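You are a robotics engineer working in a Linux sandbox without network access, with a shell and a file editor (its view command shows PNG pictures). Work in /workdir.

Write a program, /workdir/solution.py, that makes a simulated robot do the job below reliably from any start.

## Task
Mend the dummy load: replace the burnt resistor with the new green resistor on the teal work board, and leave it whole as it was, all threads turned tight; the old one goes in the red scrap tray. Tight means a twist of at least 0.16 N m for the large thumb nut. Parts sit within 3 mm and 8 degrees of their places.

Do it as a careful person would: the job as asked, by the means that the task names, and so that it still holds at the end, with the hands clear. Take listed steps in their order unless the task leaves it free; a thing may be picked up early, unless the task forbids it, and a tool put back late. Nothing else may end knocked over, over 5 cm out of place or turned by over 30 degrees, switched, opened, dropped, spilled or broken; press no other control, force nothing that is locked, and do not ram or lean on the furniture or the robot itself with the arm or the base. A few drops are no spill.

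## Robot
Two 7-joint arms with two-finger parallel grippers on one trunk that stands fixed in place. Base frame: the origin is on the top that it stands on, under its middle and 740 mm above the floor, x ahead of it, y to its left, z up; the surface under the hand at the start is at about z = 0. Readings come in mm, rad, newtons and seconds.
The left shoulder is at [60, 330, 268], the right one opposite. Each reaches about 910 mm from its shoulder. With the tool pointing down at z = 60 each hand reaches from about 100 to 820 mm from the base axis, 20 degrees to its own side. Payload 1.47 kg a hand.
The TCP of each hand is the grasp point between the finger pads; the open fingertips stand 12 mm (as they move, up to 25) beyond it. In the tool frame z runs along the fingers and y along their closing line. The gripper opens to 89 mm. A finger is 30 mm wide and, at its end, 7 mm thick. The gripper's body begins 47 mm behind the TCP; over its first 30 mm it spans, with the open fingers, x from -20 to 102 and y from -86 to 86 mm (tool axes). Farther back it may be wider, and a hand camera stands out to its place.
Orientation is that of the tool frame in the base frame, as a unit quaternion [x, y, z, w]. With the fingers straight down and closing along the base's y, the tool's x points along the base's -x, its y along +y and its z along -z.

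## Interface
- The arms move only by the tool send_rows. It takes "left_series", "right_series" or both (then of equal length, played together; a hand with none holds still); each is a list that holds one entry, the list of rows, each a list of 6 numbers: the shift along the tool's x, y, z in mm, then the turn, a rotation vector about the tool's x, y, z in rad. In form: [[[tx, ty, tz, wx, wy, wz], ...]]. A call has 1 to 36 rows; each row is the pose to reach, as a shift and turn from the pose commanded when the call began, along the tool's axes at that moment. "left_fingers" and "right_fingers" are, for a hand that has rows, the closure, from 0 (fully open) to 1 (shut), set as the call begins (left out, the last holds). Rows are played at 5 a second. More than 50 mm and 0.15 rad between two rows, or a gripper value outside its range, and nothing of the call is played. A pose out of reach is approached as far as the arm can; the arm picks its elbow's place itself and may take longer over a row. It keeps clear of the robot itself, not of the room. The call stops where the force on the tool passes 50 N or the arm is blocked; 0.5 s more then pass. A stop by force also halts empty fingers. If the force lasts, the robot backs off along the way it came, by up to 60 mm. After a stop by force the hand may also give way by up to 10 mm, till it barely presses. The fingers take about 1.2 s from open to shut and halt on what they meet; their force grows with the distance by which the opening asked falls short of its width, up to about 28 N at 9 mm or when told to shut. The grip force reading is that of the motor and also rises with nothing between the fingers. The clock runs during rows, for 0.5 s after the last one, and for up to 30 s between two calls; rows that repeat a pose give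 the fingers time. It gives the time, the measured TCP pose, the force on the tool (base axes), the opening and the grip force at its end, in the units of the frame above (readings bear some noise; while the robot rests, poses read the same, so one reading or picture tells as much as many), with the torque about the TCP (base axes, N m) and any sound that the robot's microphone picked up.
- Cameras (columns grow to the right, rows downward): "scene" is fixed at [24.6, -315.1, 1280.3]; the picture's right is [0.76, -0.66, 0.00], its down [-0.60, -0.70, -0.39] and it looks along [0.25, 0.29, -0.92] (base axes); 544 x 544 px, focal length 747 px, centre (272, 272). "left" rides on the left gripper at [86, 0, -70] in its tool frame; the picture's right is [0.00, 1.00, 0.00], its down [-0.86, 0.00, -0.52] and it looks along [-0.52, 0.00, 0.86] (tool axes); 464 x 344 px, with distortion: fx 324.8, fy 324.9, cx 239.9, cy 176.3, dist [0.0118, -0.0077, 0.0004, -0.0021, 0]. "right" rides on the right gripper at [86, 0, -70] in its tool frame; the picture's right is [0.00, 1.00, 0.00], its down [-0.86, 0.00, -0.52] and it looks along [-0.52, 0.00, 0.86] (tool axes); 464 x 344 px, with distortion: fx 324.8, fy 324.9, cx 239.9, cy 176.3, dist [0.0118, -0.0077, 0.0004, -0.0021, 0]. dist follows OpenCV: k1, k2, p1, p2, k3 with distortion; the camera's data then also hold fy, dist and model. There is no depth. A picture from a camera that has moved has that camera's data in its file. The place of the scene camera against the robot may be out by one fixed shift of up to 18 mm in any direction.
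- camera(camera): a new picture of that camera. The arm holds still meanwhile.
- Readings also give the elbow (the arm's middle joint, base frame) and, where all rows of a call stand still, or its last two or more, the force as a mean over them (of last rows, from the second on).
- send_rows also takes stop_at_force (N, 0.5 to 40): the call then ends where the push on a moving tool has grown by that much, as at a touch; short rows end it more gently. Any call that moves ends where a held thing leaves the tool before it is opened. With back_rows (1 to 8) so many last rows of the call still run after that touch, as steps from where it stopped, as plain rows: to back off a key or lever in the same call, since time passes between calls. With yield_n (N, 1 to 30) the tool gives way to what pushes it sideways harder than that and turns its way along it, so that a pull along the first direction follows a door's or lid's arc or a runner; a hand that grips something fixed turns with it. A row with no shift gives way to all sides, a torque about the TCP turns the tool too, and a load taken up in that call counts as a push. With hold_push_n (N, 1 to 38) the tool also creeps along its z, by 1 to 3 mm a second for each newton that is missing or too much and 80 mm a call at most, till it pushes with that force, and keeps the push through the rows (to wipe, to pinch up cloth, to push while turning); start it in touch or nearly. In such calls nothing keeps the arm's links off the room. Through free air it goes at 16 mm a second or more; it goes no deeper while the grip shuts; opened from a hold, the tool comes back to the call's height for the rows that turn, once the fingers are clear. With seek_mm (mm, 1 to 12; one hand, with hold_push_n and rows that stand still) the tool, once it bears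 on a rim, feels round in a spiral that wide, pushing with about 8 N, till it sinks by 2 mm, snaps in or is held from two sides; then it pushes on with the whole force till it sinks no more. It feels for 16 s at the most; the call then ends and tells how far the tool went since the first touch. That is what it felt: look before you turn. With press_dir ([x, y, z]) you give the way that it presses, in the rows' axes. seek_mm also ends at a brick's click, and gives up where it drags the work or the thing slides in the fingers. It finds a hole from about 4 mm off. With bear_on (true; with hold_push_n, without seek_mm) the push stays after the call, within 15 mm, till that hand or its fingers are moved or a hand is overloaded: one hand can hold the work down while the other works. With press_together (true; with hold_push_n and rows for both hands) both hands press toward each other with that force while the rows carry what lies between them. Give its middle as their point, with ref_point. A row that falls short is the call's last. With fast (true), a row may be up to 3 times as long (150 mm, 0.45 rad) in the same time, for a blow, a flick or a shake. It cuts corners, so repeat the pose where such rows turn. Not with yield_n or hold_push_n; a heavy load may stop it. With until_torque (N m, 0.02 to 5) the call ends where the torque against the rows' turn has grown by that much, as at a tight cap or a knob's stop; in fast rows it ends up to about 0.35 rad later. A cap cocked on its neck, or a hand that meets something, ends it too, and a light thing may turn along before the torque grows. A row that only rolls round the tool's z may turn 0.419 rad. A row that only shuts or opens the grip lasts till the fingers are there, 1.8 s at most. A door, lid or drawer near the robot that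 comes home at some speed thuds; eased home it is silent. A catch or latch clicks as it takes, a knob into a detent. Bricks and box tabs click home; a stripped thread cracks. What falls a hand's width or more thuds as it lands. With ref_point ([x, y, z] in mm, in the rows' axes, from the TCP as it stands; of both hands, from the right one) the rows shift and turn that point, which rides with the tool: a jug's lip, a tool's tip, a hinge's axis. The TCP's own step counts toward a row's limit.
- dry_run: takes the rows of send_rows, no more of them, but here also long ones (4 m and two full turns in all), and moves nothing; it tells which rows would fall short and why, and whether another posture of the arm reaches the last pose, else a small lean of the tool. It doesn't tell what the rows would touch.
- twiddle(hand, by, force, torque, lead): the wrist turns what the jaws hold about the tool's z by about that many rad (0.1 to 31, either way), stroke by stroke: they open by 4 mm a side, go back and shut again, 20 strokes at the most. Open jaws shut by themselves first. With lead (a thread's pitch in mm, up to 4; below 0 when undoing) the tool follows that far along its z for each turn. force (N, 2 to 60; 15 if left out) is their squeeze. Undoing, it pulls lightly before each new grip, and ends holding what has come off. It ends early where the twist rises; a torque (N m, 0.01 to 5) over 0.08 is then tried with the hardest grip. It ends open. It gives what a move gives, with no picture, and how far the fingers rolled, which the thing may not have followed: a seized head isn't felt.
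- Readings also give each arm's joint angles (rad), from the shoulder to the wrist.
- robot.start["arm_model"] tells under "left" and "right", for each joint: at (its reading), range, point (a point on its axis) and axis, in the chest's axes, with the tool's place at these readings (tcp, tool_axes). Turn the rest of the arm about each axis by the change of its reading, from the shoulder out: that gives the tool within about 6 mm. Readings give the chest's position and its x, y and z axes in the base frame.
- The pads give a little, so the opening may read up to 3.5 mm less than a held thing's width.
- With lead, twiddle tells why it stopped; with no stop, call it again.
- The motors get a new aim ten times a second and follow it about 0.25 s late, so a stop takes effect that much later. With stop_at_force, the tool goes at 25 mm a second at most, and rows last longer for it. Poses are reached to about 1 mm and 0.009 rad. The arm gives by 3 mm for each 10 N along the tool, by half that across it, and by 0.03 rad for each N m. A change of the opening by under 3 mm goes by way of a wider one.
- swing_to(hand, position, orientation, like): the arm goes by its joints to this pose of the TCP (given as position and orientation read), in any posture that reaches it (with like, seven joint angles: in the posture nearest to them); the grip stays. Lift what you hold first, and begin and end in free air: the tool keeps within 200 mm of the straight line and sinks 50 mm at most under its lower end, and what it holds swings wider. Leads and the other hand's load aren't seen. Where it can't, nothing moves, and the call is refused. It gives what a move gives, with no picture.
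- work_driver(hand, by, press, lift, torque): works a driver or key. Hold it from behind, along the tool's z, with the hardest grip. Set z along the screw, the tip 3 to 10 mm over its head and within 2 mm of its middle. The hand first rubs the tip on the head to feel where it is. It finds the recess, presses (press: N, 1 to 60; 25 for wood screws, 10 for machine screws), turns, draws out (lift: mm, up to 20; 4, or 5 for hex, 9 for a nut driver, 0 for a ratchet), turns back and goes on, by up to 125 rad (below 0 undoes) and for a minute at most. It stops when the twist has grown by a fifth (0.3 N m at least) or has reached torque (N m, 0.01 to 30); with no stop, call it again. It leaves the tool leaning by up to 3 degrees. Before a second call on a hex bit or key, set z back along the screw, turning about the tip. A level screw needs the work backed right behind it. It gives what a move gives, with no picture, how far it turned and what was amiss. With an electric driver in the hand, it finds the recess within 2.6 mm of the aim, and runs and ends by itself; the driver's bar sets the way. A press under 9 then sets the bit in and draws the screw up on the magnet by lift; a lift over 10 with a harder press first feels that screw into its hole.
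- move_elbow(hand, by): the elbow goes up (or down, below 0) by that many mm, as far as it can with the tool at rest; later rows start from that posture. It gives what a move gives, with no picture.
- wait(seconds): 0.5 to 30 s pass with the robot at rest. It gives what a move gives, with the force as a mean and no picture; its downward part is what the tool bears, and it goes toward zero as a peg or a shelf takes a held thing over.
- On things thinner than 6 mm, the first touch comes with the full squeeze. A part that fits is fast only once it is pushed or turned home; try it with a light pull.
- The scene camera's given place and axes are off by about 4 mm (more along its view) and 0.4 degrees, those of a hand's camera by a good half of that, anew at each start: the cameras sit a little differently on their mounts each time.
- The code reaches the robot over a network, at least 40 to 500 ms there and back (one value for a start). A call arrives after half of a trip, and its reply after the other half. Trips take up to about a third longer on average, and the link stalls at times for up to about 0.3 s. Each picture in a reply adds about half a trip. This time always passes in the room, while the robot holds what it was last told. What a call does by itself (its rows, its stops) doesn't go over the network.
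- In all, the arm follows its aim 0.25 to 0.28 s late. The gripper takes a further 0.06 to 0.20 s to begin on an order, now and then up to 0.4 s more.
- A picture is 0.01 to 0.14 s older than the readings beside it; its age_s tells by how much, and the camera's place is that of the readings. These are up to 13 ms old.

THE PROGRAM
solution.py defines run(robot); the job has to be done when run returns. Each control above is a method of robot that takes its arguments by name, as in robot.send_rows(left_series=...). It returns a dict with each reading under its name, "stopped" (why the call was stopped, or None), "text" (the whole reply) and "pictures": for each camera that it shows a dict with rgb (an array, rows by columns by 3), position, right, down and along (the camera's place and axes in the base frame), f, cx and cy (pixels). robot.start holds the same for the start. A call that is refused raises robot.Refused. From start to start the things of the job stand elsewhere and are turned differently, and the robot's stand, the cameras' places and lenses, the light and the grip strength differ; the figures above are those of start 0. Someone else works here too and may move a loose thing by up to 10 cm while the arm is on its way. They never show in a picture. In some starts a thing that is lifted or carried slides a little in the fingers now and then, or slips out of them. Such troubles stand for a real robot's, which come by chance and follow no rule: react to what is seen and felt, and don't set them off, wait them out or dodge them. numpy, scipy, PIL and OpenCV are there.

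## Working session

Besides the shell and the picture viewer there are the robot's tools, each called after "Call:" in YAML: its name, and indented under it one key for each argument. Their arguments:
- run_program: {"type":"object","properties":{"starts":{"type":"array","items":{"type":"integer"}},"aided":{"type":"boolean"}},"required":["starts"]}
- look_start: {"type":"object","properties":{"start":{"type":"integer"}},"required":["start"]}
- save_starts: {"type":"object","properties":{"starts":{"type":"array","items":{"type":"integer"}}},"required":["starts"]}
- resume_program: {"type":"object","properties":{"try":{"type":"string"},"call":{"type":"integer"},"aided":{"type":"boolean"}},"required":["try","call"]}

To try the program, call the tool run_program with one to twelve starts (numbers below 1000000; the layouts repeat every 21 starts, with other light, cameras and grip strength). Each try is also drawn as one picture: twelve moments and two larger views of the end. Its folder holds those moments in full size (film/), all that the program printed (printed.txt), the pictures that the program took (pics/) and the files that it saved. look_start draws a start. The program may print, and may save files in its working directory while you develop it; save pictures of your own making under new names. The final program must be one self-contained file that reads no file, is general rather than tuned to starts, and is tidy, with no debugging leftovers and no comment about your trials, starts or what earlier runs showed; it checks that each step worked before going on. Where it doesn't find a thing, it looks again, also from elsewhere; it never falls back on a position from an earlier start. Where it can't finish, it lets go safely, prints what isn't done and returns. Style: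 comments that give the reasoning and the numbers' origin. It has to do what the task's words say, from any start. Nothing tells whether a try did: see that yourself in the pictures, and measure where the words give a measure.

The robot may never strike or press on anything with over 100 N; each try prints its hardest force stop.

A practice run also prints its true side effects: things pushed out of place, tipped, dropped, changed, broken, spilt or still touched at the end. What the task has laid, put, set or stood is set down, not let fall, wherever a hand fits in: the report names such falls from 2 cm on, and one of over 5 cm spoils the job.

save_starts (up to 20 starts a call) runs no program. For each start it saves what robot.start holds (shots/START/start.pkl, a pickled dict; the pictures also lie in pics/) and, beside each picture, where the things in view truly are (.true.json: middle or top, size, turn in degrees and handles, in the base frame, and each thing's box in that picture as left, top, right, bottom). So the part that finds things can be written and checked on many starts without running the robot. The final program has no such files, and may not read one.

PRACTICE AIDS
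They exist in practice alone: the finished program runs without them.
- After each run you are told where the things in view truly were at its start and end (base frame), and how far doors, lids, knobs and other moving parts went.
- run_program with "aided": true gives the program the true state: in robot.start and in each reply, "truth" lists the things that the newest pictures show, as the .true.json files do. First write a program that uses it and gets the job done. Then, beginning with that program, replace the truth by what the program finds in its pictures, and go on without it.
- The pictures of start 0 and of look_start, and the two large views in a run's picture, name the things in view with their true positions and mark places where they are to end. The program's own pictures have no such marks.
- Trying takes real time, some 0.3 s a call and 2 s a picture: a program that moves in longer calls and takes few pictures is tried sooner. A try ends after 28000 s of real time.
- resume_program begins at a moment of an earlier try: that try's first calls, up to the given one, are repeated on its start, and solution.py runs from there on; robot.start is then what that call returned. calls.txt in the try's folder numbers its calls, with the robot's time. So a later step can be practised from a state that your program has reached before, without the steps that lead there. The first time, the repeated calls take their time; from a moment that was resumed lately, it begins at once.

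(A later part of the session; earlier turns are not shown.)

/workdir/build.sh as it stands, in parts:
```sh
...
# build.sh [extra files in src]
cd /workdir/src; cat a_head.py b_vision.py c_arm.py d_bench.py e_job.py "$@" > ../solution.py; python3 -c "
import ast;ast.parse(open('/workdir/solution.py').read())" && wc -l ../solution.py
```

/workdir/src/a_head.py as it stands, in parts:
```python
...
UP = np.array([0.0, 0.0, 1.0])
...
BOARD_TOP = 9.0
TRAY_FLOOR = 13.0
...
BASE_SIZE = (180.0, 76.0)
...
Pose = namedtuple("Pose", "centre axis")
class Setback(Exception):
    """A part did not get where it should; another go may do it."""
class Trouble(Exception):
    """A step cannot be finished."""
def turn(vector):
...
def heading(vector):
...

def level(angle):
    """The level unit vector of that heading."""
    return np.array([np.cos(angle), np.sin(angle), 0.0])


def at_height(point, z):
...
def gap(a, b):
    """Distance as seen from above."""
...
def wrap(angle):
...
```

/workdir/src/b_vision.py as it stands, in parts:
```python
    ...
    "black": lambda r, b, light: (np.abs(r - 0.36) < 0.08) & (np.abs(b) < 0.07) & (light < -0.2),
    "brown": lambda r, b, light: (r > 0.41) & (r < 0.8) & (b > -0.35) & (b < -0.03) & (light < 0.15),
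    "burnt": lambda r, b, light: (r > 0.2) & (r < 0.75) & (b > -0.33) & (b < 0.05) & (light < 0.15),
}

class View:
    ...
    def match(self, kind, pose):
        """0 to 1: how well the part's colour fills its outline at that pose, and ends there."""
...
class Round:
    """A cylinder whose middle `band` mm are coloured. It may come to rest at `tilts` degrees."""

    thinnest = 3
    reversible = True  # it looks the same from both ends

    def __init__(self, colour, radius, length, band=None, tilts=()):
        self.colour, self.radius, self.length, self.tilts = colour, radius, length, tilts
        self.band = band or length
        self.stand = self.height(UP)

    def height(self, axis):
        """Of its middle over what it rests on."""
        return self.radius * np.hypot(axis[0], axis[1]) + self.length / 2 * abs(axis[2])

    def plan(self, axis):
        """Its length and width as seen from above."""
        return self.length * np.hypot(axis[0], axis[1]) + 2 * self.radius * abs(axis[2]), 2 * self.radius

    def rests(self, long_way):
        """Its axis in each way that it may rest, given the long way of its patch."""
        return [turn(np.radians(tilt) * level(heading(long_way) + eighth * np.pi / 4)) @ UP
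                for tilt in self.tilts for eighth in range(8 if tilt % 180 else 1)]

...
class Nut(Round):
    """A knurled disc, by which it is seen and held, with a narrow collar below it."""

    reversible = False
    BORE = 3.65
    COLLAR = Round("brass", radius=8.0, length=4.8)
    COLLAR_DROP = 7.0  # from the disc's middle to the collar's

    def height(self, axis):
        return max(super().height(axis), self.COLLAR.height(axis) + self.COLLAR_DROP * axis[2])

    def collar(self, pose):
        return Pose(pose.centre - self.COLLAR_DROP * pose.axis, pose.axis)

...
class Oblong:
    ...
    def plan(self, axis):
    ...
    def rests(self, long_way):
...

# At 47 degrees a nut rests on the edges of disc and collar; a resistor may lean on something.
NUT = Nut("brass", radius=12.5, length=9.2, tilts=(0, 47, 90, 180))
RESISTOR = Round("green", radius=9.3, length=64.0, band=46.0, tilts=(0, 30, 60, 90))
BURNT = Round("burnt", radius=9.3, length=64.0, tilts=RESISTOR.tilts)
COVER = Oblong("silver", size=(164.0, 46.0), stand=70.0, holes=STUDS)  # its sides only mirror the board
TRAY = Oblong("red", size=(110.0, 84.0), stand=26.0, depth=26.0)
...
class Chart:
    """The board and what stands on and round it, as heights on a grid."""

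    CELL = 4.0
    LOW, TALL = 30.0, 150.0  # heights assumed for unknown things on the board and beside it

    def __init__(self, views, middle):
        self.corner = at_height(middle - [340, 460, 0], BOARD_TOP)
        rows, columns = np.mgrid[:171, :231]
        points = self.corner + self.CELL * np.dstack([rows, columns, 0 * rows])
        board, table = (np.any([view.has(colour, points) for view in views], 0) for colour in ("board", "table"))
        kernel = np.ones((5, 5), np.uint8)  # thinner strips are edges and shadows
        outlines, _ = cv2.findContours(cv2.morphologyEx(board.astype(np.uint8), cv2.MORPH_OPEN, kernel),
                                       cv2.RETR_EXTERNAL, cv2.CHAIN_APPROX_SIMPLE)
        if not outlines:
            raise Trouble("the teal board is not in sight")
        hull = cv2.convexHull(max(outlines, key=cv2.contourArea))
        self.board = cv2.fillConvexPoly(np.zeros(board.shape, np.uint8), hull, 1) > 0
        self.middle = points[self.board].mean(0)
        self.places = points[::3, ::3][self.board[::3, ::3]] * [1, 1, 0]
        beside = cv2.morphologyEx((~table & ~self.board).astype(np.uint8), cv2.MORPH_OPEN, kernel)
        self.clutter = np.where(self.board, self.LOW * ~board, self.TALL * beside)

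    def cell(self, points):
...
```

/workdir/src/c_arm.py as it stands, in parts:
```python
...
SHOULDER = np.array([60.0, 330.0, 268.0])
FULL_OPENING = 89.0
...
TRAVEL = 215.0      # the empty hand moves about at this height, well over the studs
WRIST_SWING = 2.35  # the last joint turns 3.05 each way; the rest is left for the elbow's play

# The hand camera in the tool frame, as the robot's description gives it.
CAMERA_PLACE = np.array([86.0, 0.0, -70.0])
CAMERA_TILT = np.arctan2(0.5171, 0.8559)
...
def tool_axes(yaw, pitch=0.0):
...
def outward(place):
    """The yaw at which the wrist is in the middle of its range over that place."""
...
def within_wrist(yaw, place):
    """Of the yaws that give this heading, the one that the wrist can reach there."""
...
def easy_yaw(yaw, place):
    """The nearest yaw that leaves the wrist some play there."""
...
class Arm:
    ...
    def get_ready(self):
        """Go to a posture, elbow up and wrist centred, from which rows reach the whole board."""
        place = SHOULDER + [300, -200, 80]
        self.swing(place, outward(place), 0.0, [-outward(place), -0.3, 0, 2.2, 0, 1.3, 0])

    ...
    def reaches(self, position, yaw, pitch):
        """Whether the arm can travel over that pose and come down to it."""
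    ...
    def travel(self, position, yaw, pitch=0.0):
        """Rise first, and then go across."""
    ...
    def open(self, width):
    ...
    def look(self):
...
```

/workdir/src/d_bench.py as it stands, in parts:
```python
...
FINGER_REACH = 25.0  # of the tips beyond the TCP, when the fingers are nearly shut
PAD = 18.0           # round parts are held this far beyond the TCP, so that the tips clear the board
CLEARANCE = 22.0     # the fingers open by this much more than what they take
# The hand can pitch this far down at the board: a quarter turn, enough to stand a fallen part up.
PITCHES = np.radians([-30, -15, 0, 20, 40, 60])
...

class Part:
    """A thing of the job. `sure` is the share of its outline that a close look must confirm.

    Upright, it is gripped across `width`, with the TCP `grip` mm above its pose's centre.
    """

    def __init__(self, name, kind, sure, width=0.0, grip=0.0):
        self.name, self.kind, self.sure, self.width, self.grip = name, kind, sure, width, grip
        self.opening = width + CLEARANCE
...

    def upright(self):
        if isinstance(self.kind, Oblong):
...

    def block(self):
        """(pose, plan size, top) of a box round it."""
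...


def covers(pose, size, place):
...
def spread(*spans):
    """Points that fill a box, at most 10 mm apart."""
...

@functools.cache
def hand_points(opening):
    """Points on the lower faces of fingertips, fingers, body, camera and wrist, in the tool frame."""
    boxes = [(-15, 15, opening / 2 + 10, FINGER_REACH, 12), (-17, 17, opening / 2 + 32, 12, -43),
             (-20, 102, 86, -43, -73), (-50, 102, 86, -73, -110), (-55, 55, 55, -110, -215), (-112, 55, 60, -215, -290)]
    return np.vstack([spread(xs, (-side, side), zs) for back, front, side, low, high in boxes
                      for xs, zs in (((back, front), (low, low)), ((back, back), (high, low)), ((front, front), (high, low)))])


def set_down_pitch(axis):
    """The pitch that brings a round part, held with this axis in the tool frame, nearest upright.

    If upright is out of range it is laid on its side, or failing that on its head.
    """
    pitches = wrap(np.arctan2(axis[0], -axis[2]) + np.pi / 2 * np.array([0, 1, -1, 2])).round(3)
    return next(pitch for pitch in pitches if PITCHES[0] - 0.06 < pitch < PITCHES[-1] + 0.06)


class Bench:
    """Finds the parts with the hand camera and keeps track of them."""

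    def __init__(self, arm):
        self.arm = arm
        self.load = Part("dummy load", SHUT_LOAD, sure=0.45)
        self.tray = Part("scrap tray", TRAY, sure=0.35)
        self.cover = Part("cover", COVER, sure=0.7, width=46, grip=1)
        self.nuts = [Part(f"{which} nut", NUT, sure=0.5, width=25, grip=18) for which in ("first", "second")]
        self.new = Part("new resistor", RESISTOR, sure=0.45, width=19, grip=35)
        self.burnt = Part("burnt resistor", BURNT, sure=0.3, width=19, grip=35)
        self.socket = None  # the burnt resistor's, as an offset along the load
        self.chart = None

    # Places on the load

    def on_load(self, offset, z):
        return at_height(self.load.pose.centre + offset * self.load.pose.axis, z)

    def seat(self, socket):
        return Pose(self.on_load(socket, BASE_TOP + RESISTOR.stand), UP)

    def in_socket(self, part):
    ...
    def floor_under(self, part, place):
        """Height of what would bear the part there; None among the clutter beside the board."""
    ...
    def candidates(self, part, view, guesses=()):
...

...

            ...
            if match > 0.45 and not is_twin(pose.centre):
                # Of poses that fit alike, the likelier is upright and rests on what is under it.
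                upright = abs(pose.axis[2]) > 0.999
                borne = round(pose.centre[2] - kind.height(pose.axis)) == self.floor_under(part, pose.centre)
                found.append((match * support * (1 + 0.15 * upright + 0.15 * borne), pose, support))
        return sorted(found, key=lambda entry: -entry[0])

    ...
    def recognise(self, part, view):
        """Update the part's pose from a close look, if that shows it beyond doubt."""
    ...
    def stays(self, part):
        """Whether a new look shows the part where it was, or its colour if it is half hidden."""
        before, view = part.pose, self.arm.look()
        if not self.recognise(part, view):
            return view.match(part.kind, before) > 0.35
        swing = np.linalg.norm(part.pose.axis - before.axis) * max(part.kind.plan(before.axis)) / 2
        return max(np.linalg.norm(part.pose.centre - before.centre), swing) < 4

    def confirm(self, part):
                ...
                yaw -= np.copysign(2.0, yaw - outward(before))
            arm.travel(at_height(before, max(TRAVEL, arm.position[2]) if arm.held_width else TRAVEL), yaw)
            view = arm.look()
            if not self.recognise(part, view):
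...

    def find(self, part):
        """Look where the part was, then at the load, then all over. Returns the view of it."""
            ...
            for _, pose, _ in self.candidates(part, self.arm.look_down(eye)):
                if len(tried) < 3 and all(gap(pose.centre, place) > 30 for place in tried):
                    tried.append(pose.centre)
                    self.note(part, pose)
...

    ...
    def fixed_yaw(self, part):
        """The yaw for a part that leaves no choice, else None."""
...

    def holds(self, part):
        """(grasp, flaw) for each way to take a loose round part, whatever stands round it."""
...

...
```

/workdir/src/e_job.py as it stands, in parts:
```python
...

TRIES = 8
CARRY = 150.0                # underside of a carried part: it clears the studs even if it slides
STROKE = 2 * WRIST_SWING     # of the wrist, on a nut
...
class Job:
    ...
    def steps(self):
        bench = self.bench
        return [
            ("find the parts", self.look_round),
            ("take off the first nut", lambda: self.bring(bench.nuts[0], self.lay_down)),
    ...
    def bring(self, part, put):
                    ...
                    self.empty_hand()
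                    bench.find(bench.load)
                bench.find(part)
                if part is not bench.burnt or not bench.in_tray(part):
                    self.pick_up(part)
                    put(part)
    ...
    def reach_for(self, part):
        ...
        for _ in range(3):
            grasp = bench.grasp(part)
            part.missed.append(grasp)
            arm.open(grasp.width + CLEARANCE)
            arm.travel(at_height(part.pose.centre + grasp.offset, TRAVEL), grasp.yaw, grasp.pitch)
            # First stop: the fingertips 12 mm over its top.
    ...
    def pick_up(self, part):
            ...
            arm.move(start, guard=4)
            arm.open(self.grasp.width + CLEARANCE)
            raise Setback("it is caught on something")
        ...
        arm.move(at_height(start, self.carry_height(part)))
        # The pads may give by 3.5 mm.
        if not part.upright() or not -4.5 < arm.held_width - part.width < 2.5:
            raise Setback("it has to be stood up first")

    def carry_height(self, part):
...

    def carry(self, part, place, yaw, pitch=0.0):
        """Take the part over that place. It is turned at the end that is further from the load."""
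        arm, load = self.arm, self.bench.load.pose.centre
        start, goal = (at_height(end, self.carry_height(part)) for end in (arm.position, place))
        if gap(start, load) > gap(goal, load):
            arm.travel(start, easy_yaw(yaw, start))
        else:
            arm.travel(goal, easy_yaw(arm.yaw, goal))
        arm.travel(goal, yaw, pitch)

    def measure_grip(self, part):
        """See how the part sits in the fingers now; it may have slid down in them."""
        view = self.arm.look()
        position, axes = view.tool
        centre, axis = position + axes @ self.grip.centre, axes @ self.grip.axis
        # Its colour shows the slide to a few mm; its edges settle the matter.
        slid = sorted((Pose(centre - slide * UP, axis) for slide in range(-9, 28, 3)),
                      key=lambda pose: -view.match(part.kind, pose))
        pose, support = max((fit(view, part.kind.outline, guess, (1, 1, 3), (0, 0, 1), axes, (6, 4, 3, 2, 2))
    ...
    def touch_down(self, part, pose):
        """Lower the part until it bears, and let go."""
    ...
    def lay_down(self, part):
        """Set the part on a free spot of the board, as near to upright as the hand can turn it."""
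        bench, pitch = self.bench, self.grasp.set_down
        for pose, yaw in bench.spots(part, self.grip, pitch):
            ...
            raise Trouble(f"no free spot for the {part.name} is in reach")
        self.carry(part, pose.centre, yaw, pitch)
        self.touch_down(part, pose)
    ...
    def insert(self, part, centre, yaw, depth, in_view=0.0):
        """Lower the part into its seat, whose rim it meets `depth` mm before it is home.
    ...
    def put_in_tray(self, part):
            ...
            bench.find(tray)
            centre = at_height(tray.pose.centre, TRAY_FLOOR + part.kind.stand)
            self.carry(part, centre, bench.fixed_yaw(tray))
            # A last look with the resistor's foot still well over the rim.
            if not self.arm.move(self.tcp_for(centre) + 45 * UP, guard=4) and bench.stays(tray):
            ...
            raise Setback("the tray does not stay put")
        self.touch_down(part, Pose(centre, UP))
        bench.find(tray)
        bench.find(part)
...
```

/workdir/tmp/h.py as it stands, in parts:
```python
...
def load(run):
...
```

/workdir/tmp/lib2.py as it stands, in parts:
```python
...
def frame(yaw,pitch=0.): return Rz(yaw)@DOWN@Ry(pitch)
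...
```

```bash
cd /workdir && python3 - <<'E'
import pickle,json,numpy as np,glob
S=np.array([60,330])
for s in range(20):
    d=pickle.load(open(f'shots/{s}/start.pkl','rb'))
    T={t['name']:t for f in glob.glob(f'shots/{s}/pics/*.true.json') for t in json.load(open(f))['things'] if 'centre' in t}
    g=lambda n: (T[n]['centre'][:2], round(np.linalg.norm(np.array(T[n]['centre'][:2])-S))) if n in T else None
    print(s,d['left_position'],np.round(d['left_joint angles'],1),'load',g('vented cover'),'tray',g('red scrap tray'),'leaflet',T.get('dummy load leaflet',{}).get('centre'))
E
cd tmp; python3 - <<'E'
from h import *
import os
for r in sorted(glob.glob('/workdir/runs/013_*'))+sorted(glob.glob('/workdir/runs/015_*')):
    P=pickle.load(open(r+'/pics.pkl','rb')); q=np.array([p['read']['left_joint angles'] for p in P])
    print(os.path.basename(r),'q3',q[::max(1,len(q)//16),2])
E
```

```text
0 [348.4, 178.7, 373.8] [ 1.1 -0.6 -0.4  2.1 -0.2  1.6 -2.4] load ([364.0, 86.0], 390) tray ([439.0, -119.0], 588) leaflet [661.0, 74.0, 133.0]
1 [373.6, 117.0, 360.3] [ 0.9 -0.3 -0.2  2.  -0.1  1.5 -2.5] load ([364.0, 36.0], 423) tray ([397.0, -171.0], 604) leaflet [664.0, 28.0, 133.0]
2 [431.6, 431.0, 280.7] [-0.7 -0.3  0.4  2.2  0.1  1.3  2.8] load ([364.0, 136.0], 361) tray ([397.0, -49.0], 507) leaflet [652.0, 113.0, 133.0]
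3 [415.4, 388.7, 337.6] [-1.  -0.5  0.6  2.1  0.3  1.5  2.7] load ([364.0, 136.0], 361) tray ([401.0, -61.0], 519) leaflet [654.0, 118.0, 133.0]
4 [409.3, 216.3, 320.5] [ 0.7 -0.4 -0.3  2.2 -0.1  1.4 -2.7] load ([364.0, 36.0], 423) tray ([219.0, -124.0], 481) leaflet [655.0, 46.0, 133.0]
5 [347.2, 181.3, 341.1] [ 0.9 -0.6 -0.3  2.2 -0.2  1.5 -2.5] load ([364.0, 36.0], 423) tray ([241.0, 8.0], 369) leaflet [654.0, 77.0, 133.0]
6 [441.0, 140.6, 283.4] [ 0.7 -0.2 -0.2  2.1 -0.   1.2 -2.6] load ([364.0, 36.0], 423) tray ([439.0, -169.0], 627) leaflet [663.0, 51.0, 133.0]
7 [481.8, 90.0, 377.8] [ 0.4  0.   0.1  1.6 -0.   1.5 -2.6] load ([364.0, -14.0], 459) tray ([217.0, -215.0], 567) leaflet [662.0, -4.0, 133.0]
8 [389.6, 250.0, 324.8] [ 0.6 -0.5 -0.3  2.2 -0.1  1.4 -2.8] load ([364.0, 36.0], 423) tray ([221.0, -134.0], 491) leaflet [651.0, 7.0, 133.0]
9 [363.7, 145.4, 374.2] [ 1.1 -0.4 -0.4  2.  -0.2  1.5 -2.4] load ([364.0, 36.0], 423) tray ([229.0, -161.0], 519) leaflet [666.0, 57.0, 133.0]
10 [404.6, 224.7, 334.4] [ 0.6 -0.4 -0.3  2.1 -0.1  1.4 -2.7] load ([314.0, 36.0], 389) tray ([223.0, -205.0], 559) leaflet [608.0, 31.0, 133.0]
11 [347.6, 180.3, 378.0] [ 1.1 -0.6 -0.4  2.1 -0.2  1.6 -2.4] load ([314.0, 36.0], 389) tray ([326.0, -180.0], 575) leaflet [612.0, 74.0, 133.0]
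12 [345.5, 307.8, 359.1] [ 1.1 -0.9 -0.6  2.2 -0.5  1.7 -2.5] load ([364.0, 136.0], 361) tray ([439.0, -69.0], 550) leaflet [650.0, 157.0, 133.0]
13 [391.7, 246.0, 341.1] [ 1.4 -0.8 -0.8  2.1 -0.5  1.6 -2.3] load ([364.0, 86.0], 390) tray ([439.0, -119.0], 588) leaflet [652.0, 49.0, 133.0]
14 [324.1, 219.4, 366.9] [ 1.1 -0.7 -0.4  2.2 -0.3  1.6 -2.4] load ([364.0, 136.0], 361) tray ([354.0, -120.0], 538) leaflet [658.0, 106.0, 133.0]
15 [392.6, 244.8, 340.6] [ 1.4 -0.8 -0.8  2.1 -0.5  1.6 -2.3] load ([314.0, 36.0], 389) tray ([337.0, -181.0], 581) leaflet [615.0, 79.0, 133.0]
16 [376.9, 268.7, 300.3] [ 0.9 -0.6 -0.5  2.3 -0.3  1.4 -2.6] load ([364.0, 136.0], 361) tray ([209.0, -13.0], 374) leaflet [667.0, 54.0, 133.0]
17 [355.9, 163.3, 346.7] [ 1.1 -0.5 -0.4  2.1 -0.2  1.5 -2.4] load ([364.0, 36.0], 423) tray ([363.0, -203.0], 613) leaflet [656.0, 57.0, 133.0]
18 [416.4, 334.3, 281.1] [ 1.4 -1.  -1.   2.2 -0.8  1.6 -2.4] load ([364.0, 136.0], 361) tray ([439.0, -69.0], 550) leaflet [665.0, 128.0, 133.0]
19 [396.5, 238.5, 327.4] [ 1.4 -0.8 -0.8  2.1 -0.5  1.6 -2.4] load ([364.0, 36.0], 423) tray ([244.0, -52.0], 424) leaflet [653.0, 20.0, 133.0]
013_start10 q3 [0.3  0.79 0.49 0.67 2.39 2.46 2.16 2.64 2.38 2.12 1.79 2.14 1.88 1.98 1.   1.98 1.99 1.47 1.79 1.88 0.81]
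013_start22 q3 [0.22 0.78 0.69 0.91 1.15 0.58 0.4  0.41 0.36 0.48 0.56 0.56 0.34 0.11 0.1  0.08 0.18 0.33 0.25 0.41 0.26]
013_start24 q3 [0.08 0.5  0.27 0.42 0.55 0.64 0.41 0.71 0.56 0.45 0.6  0.42 0.06 0.07 0.55 0.13 0.18 0.3  0.3 ]
013_start27 q3 [0.2  0.99 0.78 1.74 1.4  1.71 1.93 1.13 0.75 1.82 1.89 1.75 2.17 1.67 1.17 2.   0.97 1.16 1.72]
013_start32 q3 [0.27 0.65 1.18 0.84 1.06 0.79 0.56 0.37 0.66 0.75 0.78 0.58 0.38 0.07 0.47 0.46 0.14 0.7  0.73 0.74]
013_start37 q3 [0.02 0.55 0.44 1.85 2.06 2.56 1.63 2.01 2.05 2.   2.12 2.06 1.8  2.09 1.16 2.61 3.02]
015_start10 q3 [ 0.31  2.43  2.02  0.57  1.81  1.08  0.78  0.58  0.67  0.68  1.09  0.24  0.77  0.43 -0.07 -0.21 -0.14  0.06]
015_start23 q3 [-0.08  0.52  0.22  0.21  0.26  0.29  0.4  -0.34  0.64  0.3   0.63  0.74  0.69  0.7   0.41  1.38  2.58]
015_start24 q3 [ 0.08  0.41 -0.99 -0.8  -0.49 -0.95 -0.97 -0.85 -1.23 -0.54 -0.74 -1.8  -1.28 -0.95 -1.12 -0.85 -0.81]
015_start25 q3 [ 0.22  2.32  1.87  1.56  1.92  1.62  2.35  2.39  2.06  1.97  0.85  0.34  0.39 -1.66 -2.54 -2.15 -1.43]
015_start28 q3 [0.35 2.12 0.33 0.73 0.58 1.18 0.45 1.8  2.06 2.41 2.2  1.55 2.65 2.22 2.38 0.47 2.47]
015_start30 q3 [ 0.21  0.56  2.33  1.83  0.98  1.26  0.83  0.84  0.1   0.27 -0.   -0.83 -0.58 -0.82 -0.67 -1.81 -1.96 -1.57]
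```

```bash
cd /workdir && cp -r src src_v2 && python3 - <<'E'
import re
def sub(path, old, new, count=1):
    s=open(path).read()
    assert s.count(old)>=1, (path, old[:60])
    assert count!=1 or s.count(old)==1, (path, 'many', old[:60])
    open(path,'w').write(s.replace(old,new))

A,B,C,D,J=['src/'+f for f in 'a_head.py b_vision.py c_arm.py d_bench.py e_job.py'.split()]

sub(A,'''def level(angle):''','''def tilt_of(axis):
    return np.arccos(np.clip(axis[2], -1, 1))


def level(angle):''')

# ---- vision
sub(B,'''    "brown": lambda r, b, light: (r > 0.41) & (r < 0.8) & (b > -0.35) & (b < -0.03) & (light < 0.15),
    "burnt": lambda r, b, light: (r > 0.2) & (r < 0.75) & (b > -0.33) & (b < 0.05) & (light < 0.15),
''','''    "brown": lambda r, b, light: (r - b > 0.46) & (r < 0.78) & (b > -0.33),
    "burnt": lambda r, b, light: (r - b > 0.46) & (r < 0.78) & (b > -0.33) & (light < 0.2),
''')
sub(B,'''    """A cylinder whose middle `band` mm are coloured. It may come to rest at `tilts` degrees."""

    thinnest = 3
    reversible = True  # it looks the same from both ends

    def __init__(self, colour, radius, length, band=None, tilts=()):
        self.colour, self.radius, self.length, self.tilts = colour, radius, length, tilts
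        self.band = band or length
        self.stand = self.height(UP)
''','''    """A cylinder whose middle `band` mm are coloured."""

    thinnest = 3
    reversible = True  # it looks the same from both ends
    # Tilts in degrees: at which it rests, at which it tips from one rest to the next, and which
    # it may also show when it leans on something.
    RESTS, TIPS, LEANS = (0, 90), (8,), (30, 60)

    def __init__(self, colour, radius, length, band=None):
        self.colour, self.radius, self.length = colour, radius, length
        self.band = band or length
        self.stand = self.height(UP)

    def upright(self, axis):
        return (abs(axis[2]) if self.reversible else axis[2]) > np.cos(0.2)

    def settled(self, axis):
        """Its axis after it has been let go at this one, on a level floor."""
        if self.reversible and axis[2] < 0:
            return -self.settled(-axis)
        rest = np.radians(self.RESTS[np.searchsorted(self.TIPS, np.degrees(tilt_of(axis)))])
        return np.sin(rest) * level(heading(axis)) + np.cos(rest) * UP
''')
sub(B,'''                for tilt in self.tilts for eighth in range(8 if tilt % 180 else 1)]''','''                for tilt in self.RESTS + self.LEANS for eighth in range(8 if tilt % 180 else 1)]''')
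sub(B,'''    reversible = False
    BORE = 3.65''','''    reversible = False
    RESTS, TIPS, LEANS = (0, 47, 90, 180), (33, 75, 112), ()  # at 47 it rests on disc and collar
    BORE = 3.65''')
sub(B,'''    def height(self, axis):
        return self.stand

''','''    def upright(self, axis):
        return True

    def settled(self, axis):
        return level(heading(axis))

    def height(self, axis):
        return self.stand

''')
sub(B,'''# At 47 degrees a nut rests on the edges of disc and collar; a resistor may lean on something.
NUT = Nut("brass", radius=12.5, length=9.2, tilts=(0, 47, 90, 180))
RESISTOR = Round("green", radius=9.3, length=64.0, band=46.0, tilts=(0, 30, 60, 90))
BURNT = Round("burnt", radius=9.3, length=64.0, tilts=RESISTOR.tilts)
''','''NUT = Nut("brass", radius=12.5, length=9.2)
RESISTOR = Round("green", radius=9.3, length=64.0, band=46.0)
BURNT = Round("burnt", radius=9.3, length=64.0)
''')
sub(B,'''    LOW, TALL = 30.0, 150.0  # heights assumed for unknown things on the board and beside it
''','''    # Heights assumed for unknown things: on the board, beside it (cloth), and behind it (a leaflet).
    ON, BESIDE, BEHIND = 30.0, 90.0, 270.0
''')
sub(B,'''        beside = cv2.morphologyEx((~table & ~self.board).astype(np.uint8), cv2.MORPH_OPEN, kernel)
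        self.clutter = np.where(self.board, self.LOW * ~board, self.TALL * beside)
''','''        # Things round the board are taken to rise from their outlines by 3 in 1, in steps of 45 mm.
        around = cv2.morphologyEx((~table & ~self.board).astype(np.uint8), cv2.MORPH_OPEN, kernel)
        rise = 45 * np.ceil(3 * self.CELL * cv2.distanceTransform(around, cv2.DIST_L2, 5) / 45)
        highest = np.where(points[..., 0] > self.places[:, 0].max(), self.BEHIND, self.BESIDE)
        self.clutter = np.where(self.board, self.ON * ~board, np.minimum(rise, highest))
''')

# ---- arm
sub(C,'''        """Go to a posture, elbow up and wrist centred, from which rows reach the whole board."""
        place = SHOULDER + [300, -200, 80]
''','''        """Take the posture, elbow up and wrist centred, from which rows reach the whole board."""
        place = SHOULDER + [300, -200, 60]
        if self.position[2] < TRAVEL + 60:  # a swing may sink and stray, so it only starts from high up
            self.travel(place, outward(place))
''')

# ---- bench
s=open(D).read()
a=s.index('# The hand can pitch this far down'); b=s.index('class Part:')
s=s[:a]+'''STEP = np.pi / 12    # between the yaws, and between the pitches, that are considered
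PITCHES = STEP * np.arange(-3, 5)  # they span over a quarter turn, enough to stand a fallen part up

# offset: of the TCP from the part's middle; width: of the part between the fingers; axis: the
# part's, toward the end that is to be its top; rights: whether it has room to right a fallen part.
Grasp = namedtuple("Grasp", "offset yaw pitch width axis rights")


'''+s[b:]
a=s.index('    def upright(self):'); b=s.index('    def block(self):')
s=s[:a]+s[b:]
a=s.index('@functools.cache'); b=s.index('class Bench:')
s=s[:a]+'''@functools.cache
def hand_points(opening):
    """Points on the lower faces of the hand, in the tool frame."""
    finger = opening / 2
    boxes = [(-15, 15, finger + 8, FINGER_REACH, 4), (-15, 15, finger + 12, 4, -18),  # fingers
             (-17, 17, finger + 32, -18, -43),                                        # knuckles
             (-20, 102, 86, -43, -73), (-50, 102, 86, -73, -110),                     # body and camera
             (-55, 55, 55, -110, -215), (-112, 112, 60, -215, -290)]                  # wrist
    return np.vstack([spread(xs, (-side, side), zs) for back, front, side, low, high in boxes
                      for xs, zs in (((back, front), (low, low)), ((back, back), (high, low)),
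                                     ((front, front), (high, low)))])


def swing_limit(pitch):
    """Of the wrist. With the hand nearly flat, the forearm only stays well up near its middle."""
    return WRIST_SWING if pitch < 0.6 else 0.9


def underhang(part, grip, pitch):
    """How far the hand, at that pitch, reaches below the part that it holds."""
    axes = tool_axes(0, pitch)
    return -((hand_points(round(part.opening)) - grip.centre) @ axes[2]).min() - part.kind.height(axes @ grip.axis)


def set_downs(part, grip):
    """(flaw, pitch, tilt at rest) of the ways to set down a part that is held so, the best first.

    The pitch is chosen to leave it as near upright as may be, and near one of its rests.
    """
    if isinstance(part.kind, Oblong):
        return [(0.0, 0.0, 0.0)]
    ways, upright = [], np.arctan2(grip.axis[0], -grip.axis[2])
    for pitch in np.clip(PITCHES + wrap(24 * upright) / 24, PITCHES[0], PITCHES[-1]).round(2):
        axis, fall = tool_axes(0, pitch) @ grip.axis, max(0, underhang(part, grip, pitch))
        rest = tilt_of(part.kind.settled(axis))
        if fall < 8:
            ways.append((30 * rest + 20 * abs(tilt_of(axis) - rest) + fall + 2 * abs(pitch), pitch, rest))
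    return sorted(ways)


'''+s[b:]
a=s.index('    def holds(self, part):')
s=s[:a]+'''    def holds(self, part, pose):
        """(grasp, flaw) for each way to take a loose round part, whatever stands round it."""
        kind, (centre, axis) = part.kind, pose
        pitches, ends = PITCHES, [axis, -axis] if kind.reversible else [axis]
        if kind.upright(axis):
            pitches, ends = [0.0], [UP]
        yaws = within_wrist(heading(axis) + STEP * np.arange(24), centre)
        for yaw, pitch, end, aside in itertools.product(yaws, pitches, ends, (0, -10, 10)):
            swing, axes = abs(yaw - outward(centre)), tool_axes(yaw, pitch)
            # The fingers close on its flanks or on its ends, and either way they may be a little askew.
            slant = np.arcsin(min(1, abs(end @ axes[:, 1])))
            endwise, askew = slant > np.pi / 4, min(slant, np.pi / 2 - slant)
            if swing > swing_limit(pitch) or askew > min(0.55, 18 / kind.length):
                continue
            grip = Pose([aside, 0, PAD] - (0 if endwise else part.grip - PAD) * end @ axes, end @ axes)
            lift = max(0, underhang(part, grip, pitch) + 2)  # that keeps the hand 2 mm off the floor
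            if lift > 7:
                continue
            grip = Pose(grip.centre + lift * -UP @ axes, grip.axis)
            across = grip.axis[[0, 2, 1]]
            flaw = 1.5 * lift + 1.2 * abs(aside) + 3 * swing + 4 * abs(pitch) + 20 * askew + 5 * endwise
            chores, _, rest = set_downs(part, grip)[0]
            grasp = Grasp(-axes @ grip.centre, yaw, pitch, kind.height(across) + kind.height(-across), end,
                          rights=rest < min(map(tilt_of, ends)) - 0.3)
            yield grasp, flaw + (0 if part is self.burnt else chores)  # scrap may lie as it likes

    def grasps(self, part, pose=None):
        """The ways to take the part, best first: clear of other things, and with it in sight."""
        if pose is None:
            pose, yaw = part.pose, self.fixed_yaw(part)
            if yaw is not None:
                return [Grasp(part.grip * UP, yaw, 0.0, part.width, pose.axis if part is self.cover else UP, False)]
        room, rated = self.chart.room(self.blocks(part)), []
        for grasp, flaw in self.holds(part, pose):
            tcp, axes = pose.centre + grasp.offset, tool_axes(grasp.yaw, grasp.pitch)
            hand = room(tcp + hand_points(round(opening_for(grasp))) @ axes.T)
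            sight = room(sight_line(pose.centre, tcp + axes @ CAMERA_PLACE))
            missed = sum(abs(grasp.yaw - old.yaw) + abs(grasp.pitch - old.pitch) < 0.5 for old in part.missed)
            cramped = 60 + 4 * (3 - hand) if hand < 3 else 0  # that outweighs all else
            merit = min(hand, 20) - cramped + 0.5 * np.clip(sight, -5, 15) - flaw - 20 * missed
            rated.append((merit, grasp._replace(rights=grasp.rights and not cramped)))
        return [grasp for _, grasp in sorted(rated, key=lambda entry: -entry[0])]

    def in_reach(self, pose, grasps):
        return next((grasp for grasp in grasps
                     if self.arm.reaches(pose.centre + grasp.offset, grasp.yaw, grasp.pitch)), None)

    def spots(self, part, grip, pitch):
        """(pose, yaw) for each spot to lay the part at, the roomiest and handiest first.

        grip is its pose in the tool frame, and pitch the hand's when it lets go.
        """
        kind, blocks = part.kind, self.blocks(part)
        if part in self.nuts and self.socket is None:  # the cover comes off next, and needs the most room
            for pose, _ in self.spots(self.cover, Pose(self.cover.grip * UP, level(0)), 0.0)[:1]:
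                blocks.append((pose, COVER.size, pose.centre[2]))
        room = self.chart.room(blocks)

        # All as seen from the board under the part's middle, at yaw 0.
        axes = tool_axes(0, pitch)
        axis = kind.settled(axes @ grip.axis)
        middle = (BOARD_TOP + kind.height(axis)) * UP
        points = np.vstack([hand_points(round(part.opening)), sight_line(grip.centre, CAMERA_PLACE)])
        hand = middle + (points - grip.centre) @ axes.T
        length, width = kind.plan(axis)
        foot = spread((-length / 2, length / 2), (-width / 2, width / 2), (0.5, 0.5)) @ turn(heading(axis) * UP).T

        places, spots = self.chart.places, []
        places = places[(gap(places, SHOULDER) > 280) & (gap(places, SHOULDER) < 580)]
        for yaw in heading(self.load.pose.axis) + np.pi / 4 * np.arange(8):
            swing = np.abs(wrap(yaw - heading((places - SHOULDER).T)))
            wrist = gap(places - WRIST_BACK * np.sin(pitch) * level(yaw), SHOULDER)
            handy = (swing < swing_limit(pitch)) & (wrist > WRIST_RANGE[0]) & (wrist < WRIST_RANGE[1])
            near = places[handy]
            for_hand, for_foot = (room(near[:, None] + shape @ turn(yaw * UP).T) for shape in (hand, foot))
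            # Well away from the other things it neither hides them nor is in the way of taking them.
            merit = (np.minimum(for_hand, 25) + 0.4 * np.minimum(for_foot, 60)
                     - 0.03 * gap(near, self.load.pose.centre) - 2 * swing[handy])
            fits = np.minimum(for_hand, for_foot) > 3
            spots += [(score, Pose(place + middle, turn(yaw * UP) @ axis), within_wrist(yaw, place))
                      for score, place in zip(merit[fits], near[fits])]
        # Spots next to a better one are left out: if that will not do, neither will they.
        distinct = {}
        for _, pose, yaw in sorted(spots, key=lambda spot: -spot[0]):
            distinct.setdefault((*pose.centre[:2] // 80, round(yaw, 1)), (pose, yaw))
        return list(distinct.values())

    def spot(self, part, grip):
        """(pose, yaw, pitch) for setting the part down: upright, or else where it can be righted."""
        makeshift = None
        for _, pitch, rest in set_downs(part, grip):
            for pose, yaw in self.spots(part, grip, pitch):
                if self.arm.reaches(pose.centre - tool_axes(yaw, pitch) @ grip.centre, yaw, pitch):
                    if not rest or self.in_reach(pose, [grasp for grasp in self.grasps(part, pose) if grasp.rights][:3]):
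                        return pose, yaw, pitch
                    makeshift = makeshift or (pose, yaw, pitch)
        if makeshift is None:
            raise Trouble(f"there is no free spot in reach for the {part.name}")
        return makeshift
'''
s=s.replace('''def swing_limit(pitch):''','''def opening_for(grasp):
    return min(grasp.width + CLEARANCE, FULL_OPENING)


def sight_line(place, eye):
    return np.linspace(place, eye, 15)[2:]


def swing_limit(pitch):''')
open(D,'w').write(s)

sub(C,'''WRIST_SWING = 2.35  # the last joint turns 3.05 each way; the rest is left for the elbow's play
''','''WRIST_SWING = 2.35  # the last joint turns 3.05 each way; the rest is left for the elbow's play
WRIST_BACK = 247.0  # from the TCP to the wrist,
WRIST_RANGE = (170.0, 650.0)  # which can be this far from the shoulder, as seen from above
''')
sub(D,'sure=0.7, width=46','sure=0.55, width=46')
sub(D,'''                # Of poses that fit alike, the likelier is upright and rests on what is under it.
                upright = abs(pose.axis[2]) > 0.999
                borne = round(pose.centre[2] - kind.height(pose.axis)) == self.floor_under(part, pose.centre)
''','''                # Of poses that fit alike, the likelier is upright and rests on what is under it.
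                upright = abs(pose.axis[2]) > 0.999
                borne = (round(pose.centre[2] - kind.height(pose.axis)) == self.floor_under(part, pose.centre)
                         and pose.axis @ kind.settled(pose.axis) > 0.999)
''')
sub(D,'''        """Whether a new look shows the part where it was, or its colour if it is half hidden."""
        before, view = part.pose, self.arm.look()
        if not self.recognise(part, view):
            return view.match(part.kind, before) > 0.35
''','''        """Whether a new look shows the part where it was, as far as other things let it be seen."""
        before, view = part.pose, self.arm.look()
        if not self.recognise(part, view):
            hidden = self.chart.room(self.blocks(part))(sight_line(before.centre, view.eye)) < 5
            return hidden or view.match(part.kind, before) > 0.35
''')
sub(D,'''            arm.travel(at_height(before, max(TRAVEL, arm.position[2]) if arm.held_width else TRAVEL), yaw)
''','''            over = at_height(before, max(TRAVEL, arm.position[2]) if arm.held_width else TRAVEL)
            arm.travel(over + 20 * (part is self.cover) * level(yaw), yaw)  # so that both its ends show
''')
sub(D,'''                if len(tried) < 3 and all(gap(pose.centre, place) > 30 for place in tried):
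''','''                in_range = 200 < gap(pose.centre, SHOULDER) < 720
                if in_range and len(tried) < 3 and all(gap(pose.centre, place) > 30 for place in tried):
''')

# ---- job
sub(J,'TRIES = 8\n','TRIES = 12\n')
sub(J,'''                    bench.find(bench.load)
                bench.find(part)
''','''                    bench.find(bench.load)
                self.arm.get_ready()  # rows let the elbow drift, which costs reach
                bench.find(part)
''')
sub(J,'''            grasp = bench.grasp(part)
            part.missed.append(grasp)
            arm.open(grasp.width + CLEARANCE)
''','''            grasp = bench.in_reach(part.pose, bench.grasps(part))
            if grasp is None:
                raise Trouble(f"the {part.name} is out of reach")
            part.missed.append(grasp)
            arm.open(opening_for(grasp))
''')
sub(J,'self.grasp.width + CLEARANCE','opening_for(self.grasp)',0)
sub(J,'''        # The pads may give by 3.5 mm.
        if not part.upright() or not -4.5 < arm.held_width - part.width < 2.5:
            raise Setback("it has to be stood up first")
''','''        squarely = -4.5 < arm.held_width - part.width < 2.5  # the pads may give by 3.5 mm
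        if not (squarely and (part.kind.upright(part.pose.axis) or part is bench.burnt)):
            raise Setback("it has to be stood up first")
''')
s=open(J).read()
a=s.index('    def carry(self'); b=s.index('    def measure_grip')
s=s[:a]+'''    def carry(self, part, place, yaw, pitch=0.0):
        """Take the part over that place.

        A fall onto the load would do the most harm, so the part comes to it and leaves it from the
        side, and is turned at the end that is further from it.
        """
        arm, load = self.arm, self.bench.load.pose
        way = [at_height(end, self.carry_height(part)) for end in (arm.position, place)]
        near, far = sorted(way, key=lambda end: gap(end, load.centre))
        if covers(load, BASE_SIZE, near) and not covers(load, BASE_SIZE, far):
            across = np.cross(UP, load.axis)
            way.insert(1, near + np.copysign(80, (far - near) @ across) * across)
        meanwhile = yaw if far is way[0] else arm.yaw
        for point in way:
            arm.travel(point, easy_yaw(meanwhile, point))
        arm.travel(way[-1], yaw, pitch)

'''+s[b:]
a=s.index('        bench, pitch = self.bench, self.grasp.set_down'); b=s.index('        self.carry(part, pose.centre, yaw, pitch)')
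s=s[:a]+'''        bench = self.bench
        pose, yaw, pitch = bench.spot(part, self.grip)
'''+s[b:]
open(J,'w').write(s)
sub(J,'''            centre = at_height(tray.pose.centre, TRAY_FLOOR + part.kind.stand)
            self.carry(part, centre, bench.fixed_yaw(tray))
''','''            axis = tool_axes(bench.fixed_yaw(tray)) @ self.grip.axis
            centre = at_height(tray.pose.centre, TRAY_FLOOR + part.kind.height(axis))
            self.carry(part, centre, bench.fixed_yaw(tray))
''')
sub(J,'''        self.touch_down(part, Pose(centre, UP))
        bench.find(tray)''','''        self.touch_down(part, Pose(centre, axis))
        bench.find(tray)''')
E
grep -n "upright()" src/*.py; ./build.sh
```

```text
src/x_drop.py:38:                    if not part.upright(): return True
1561 ../solution.py
```

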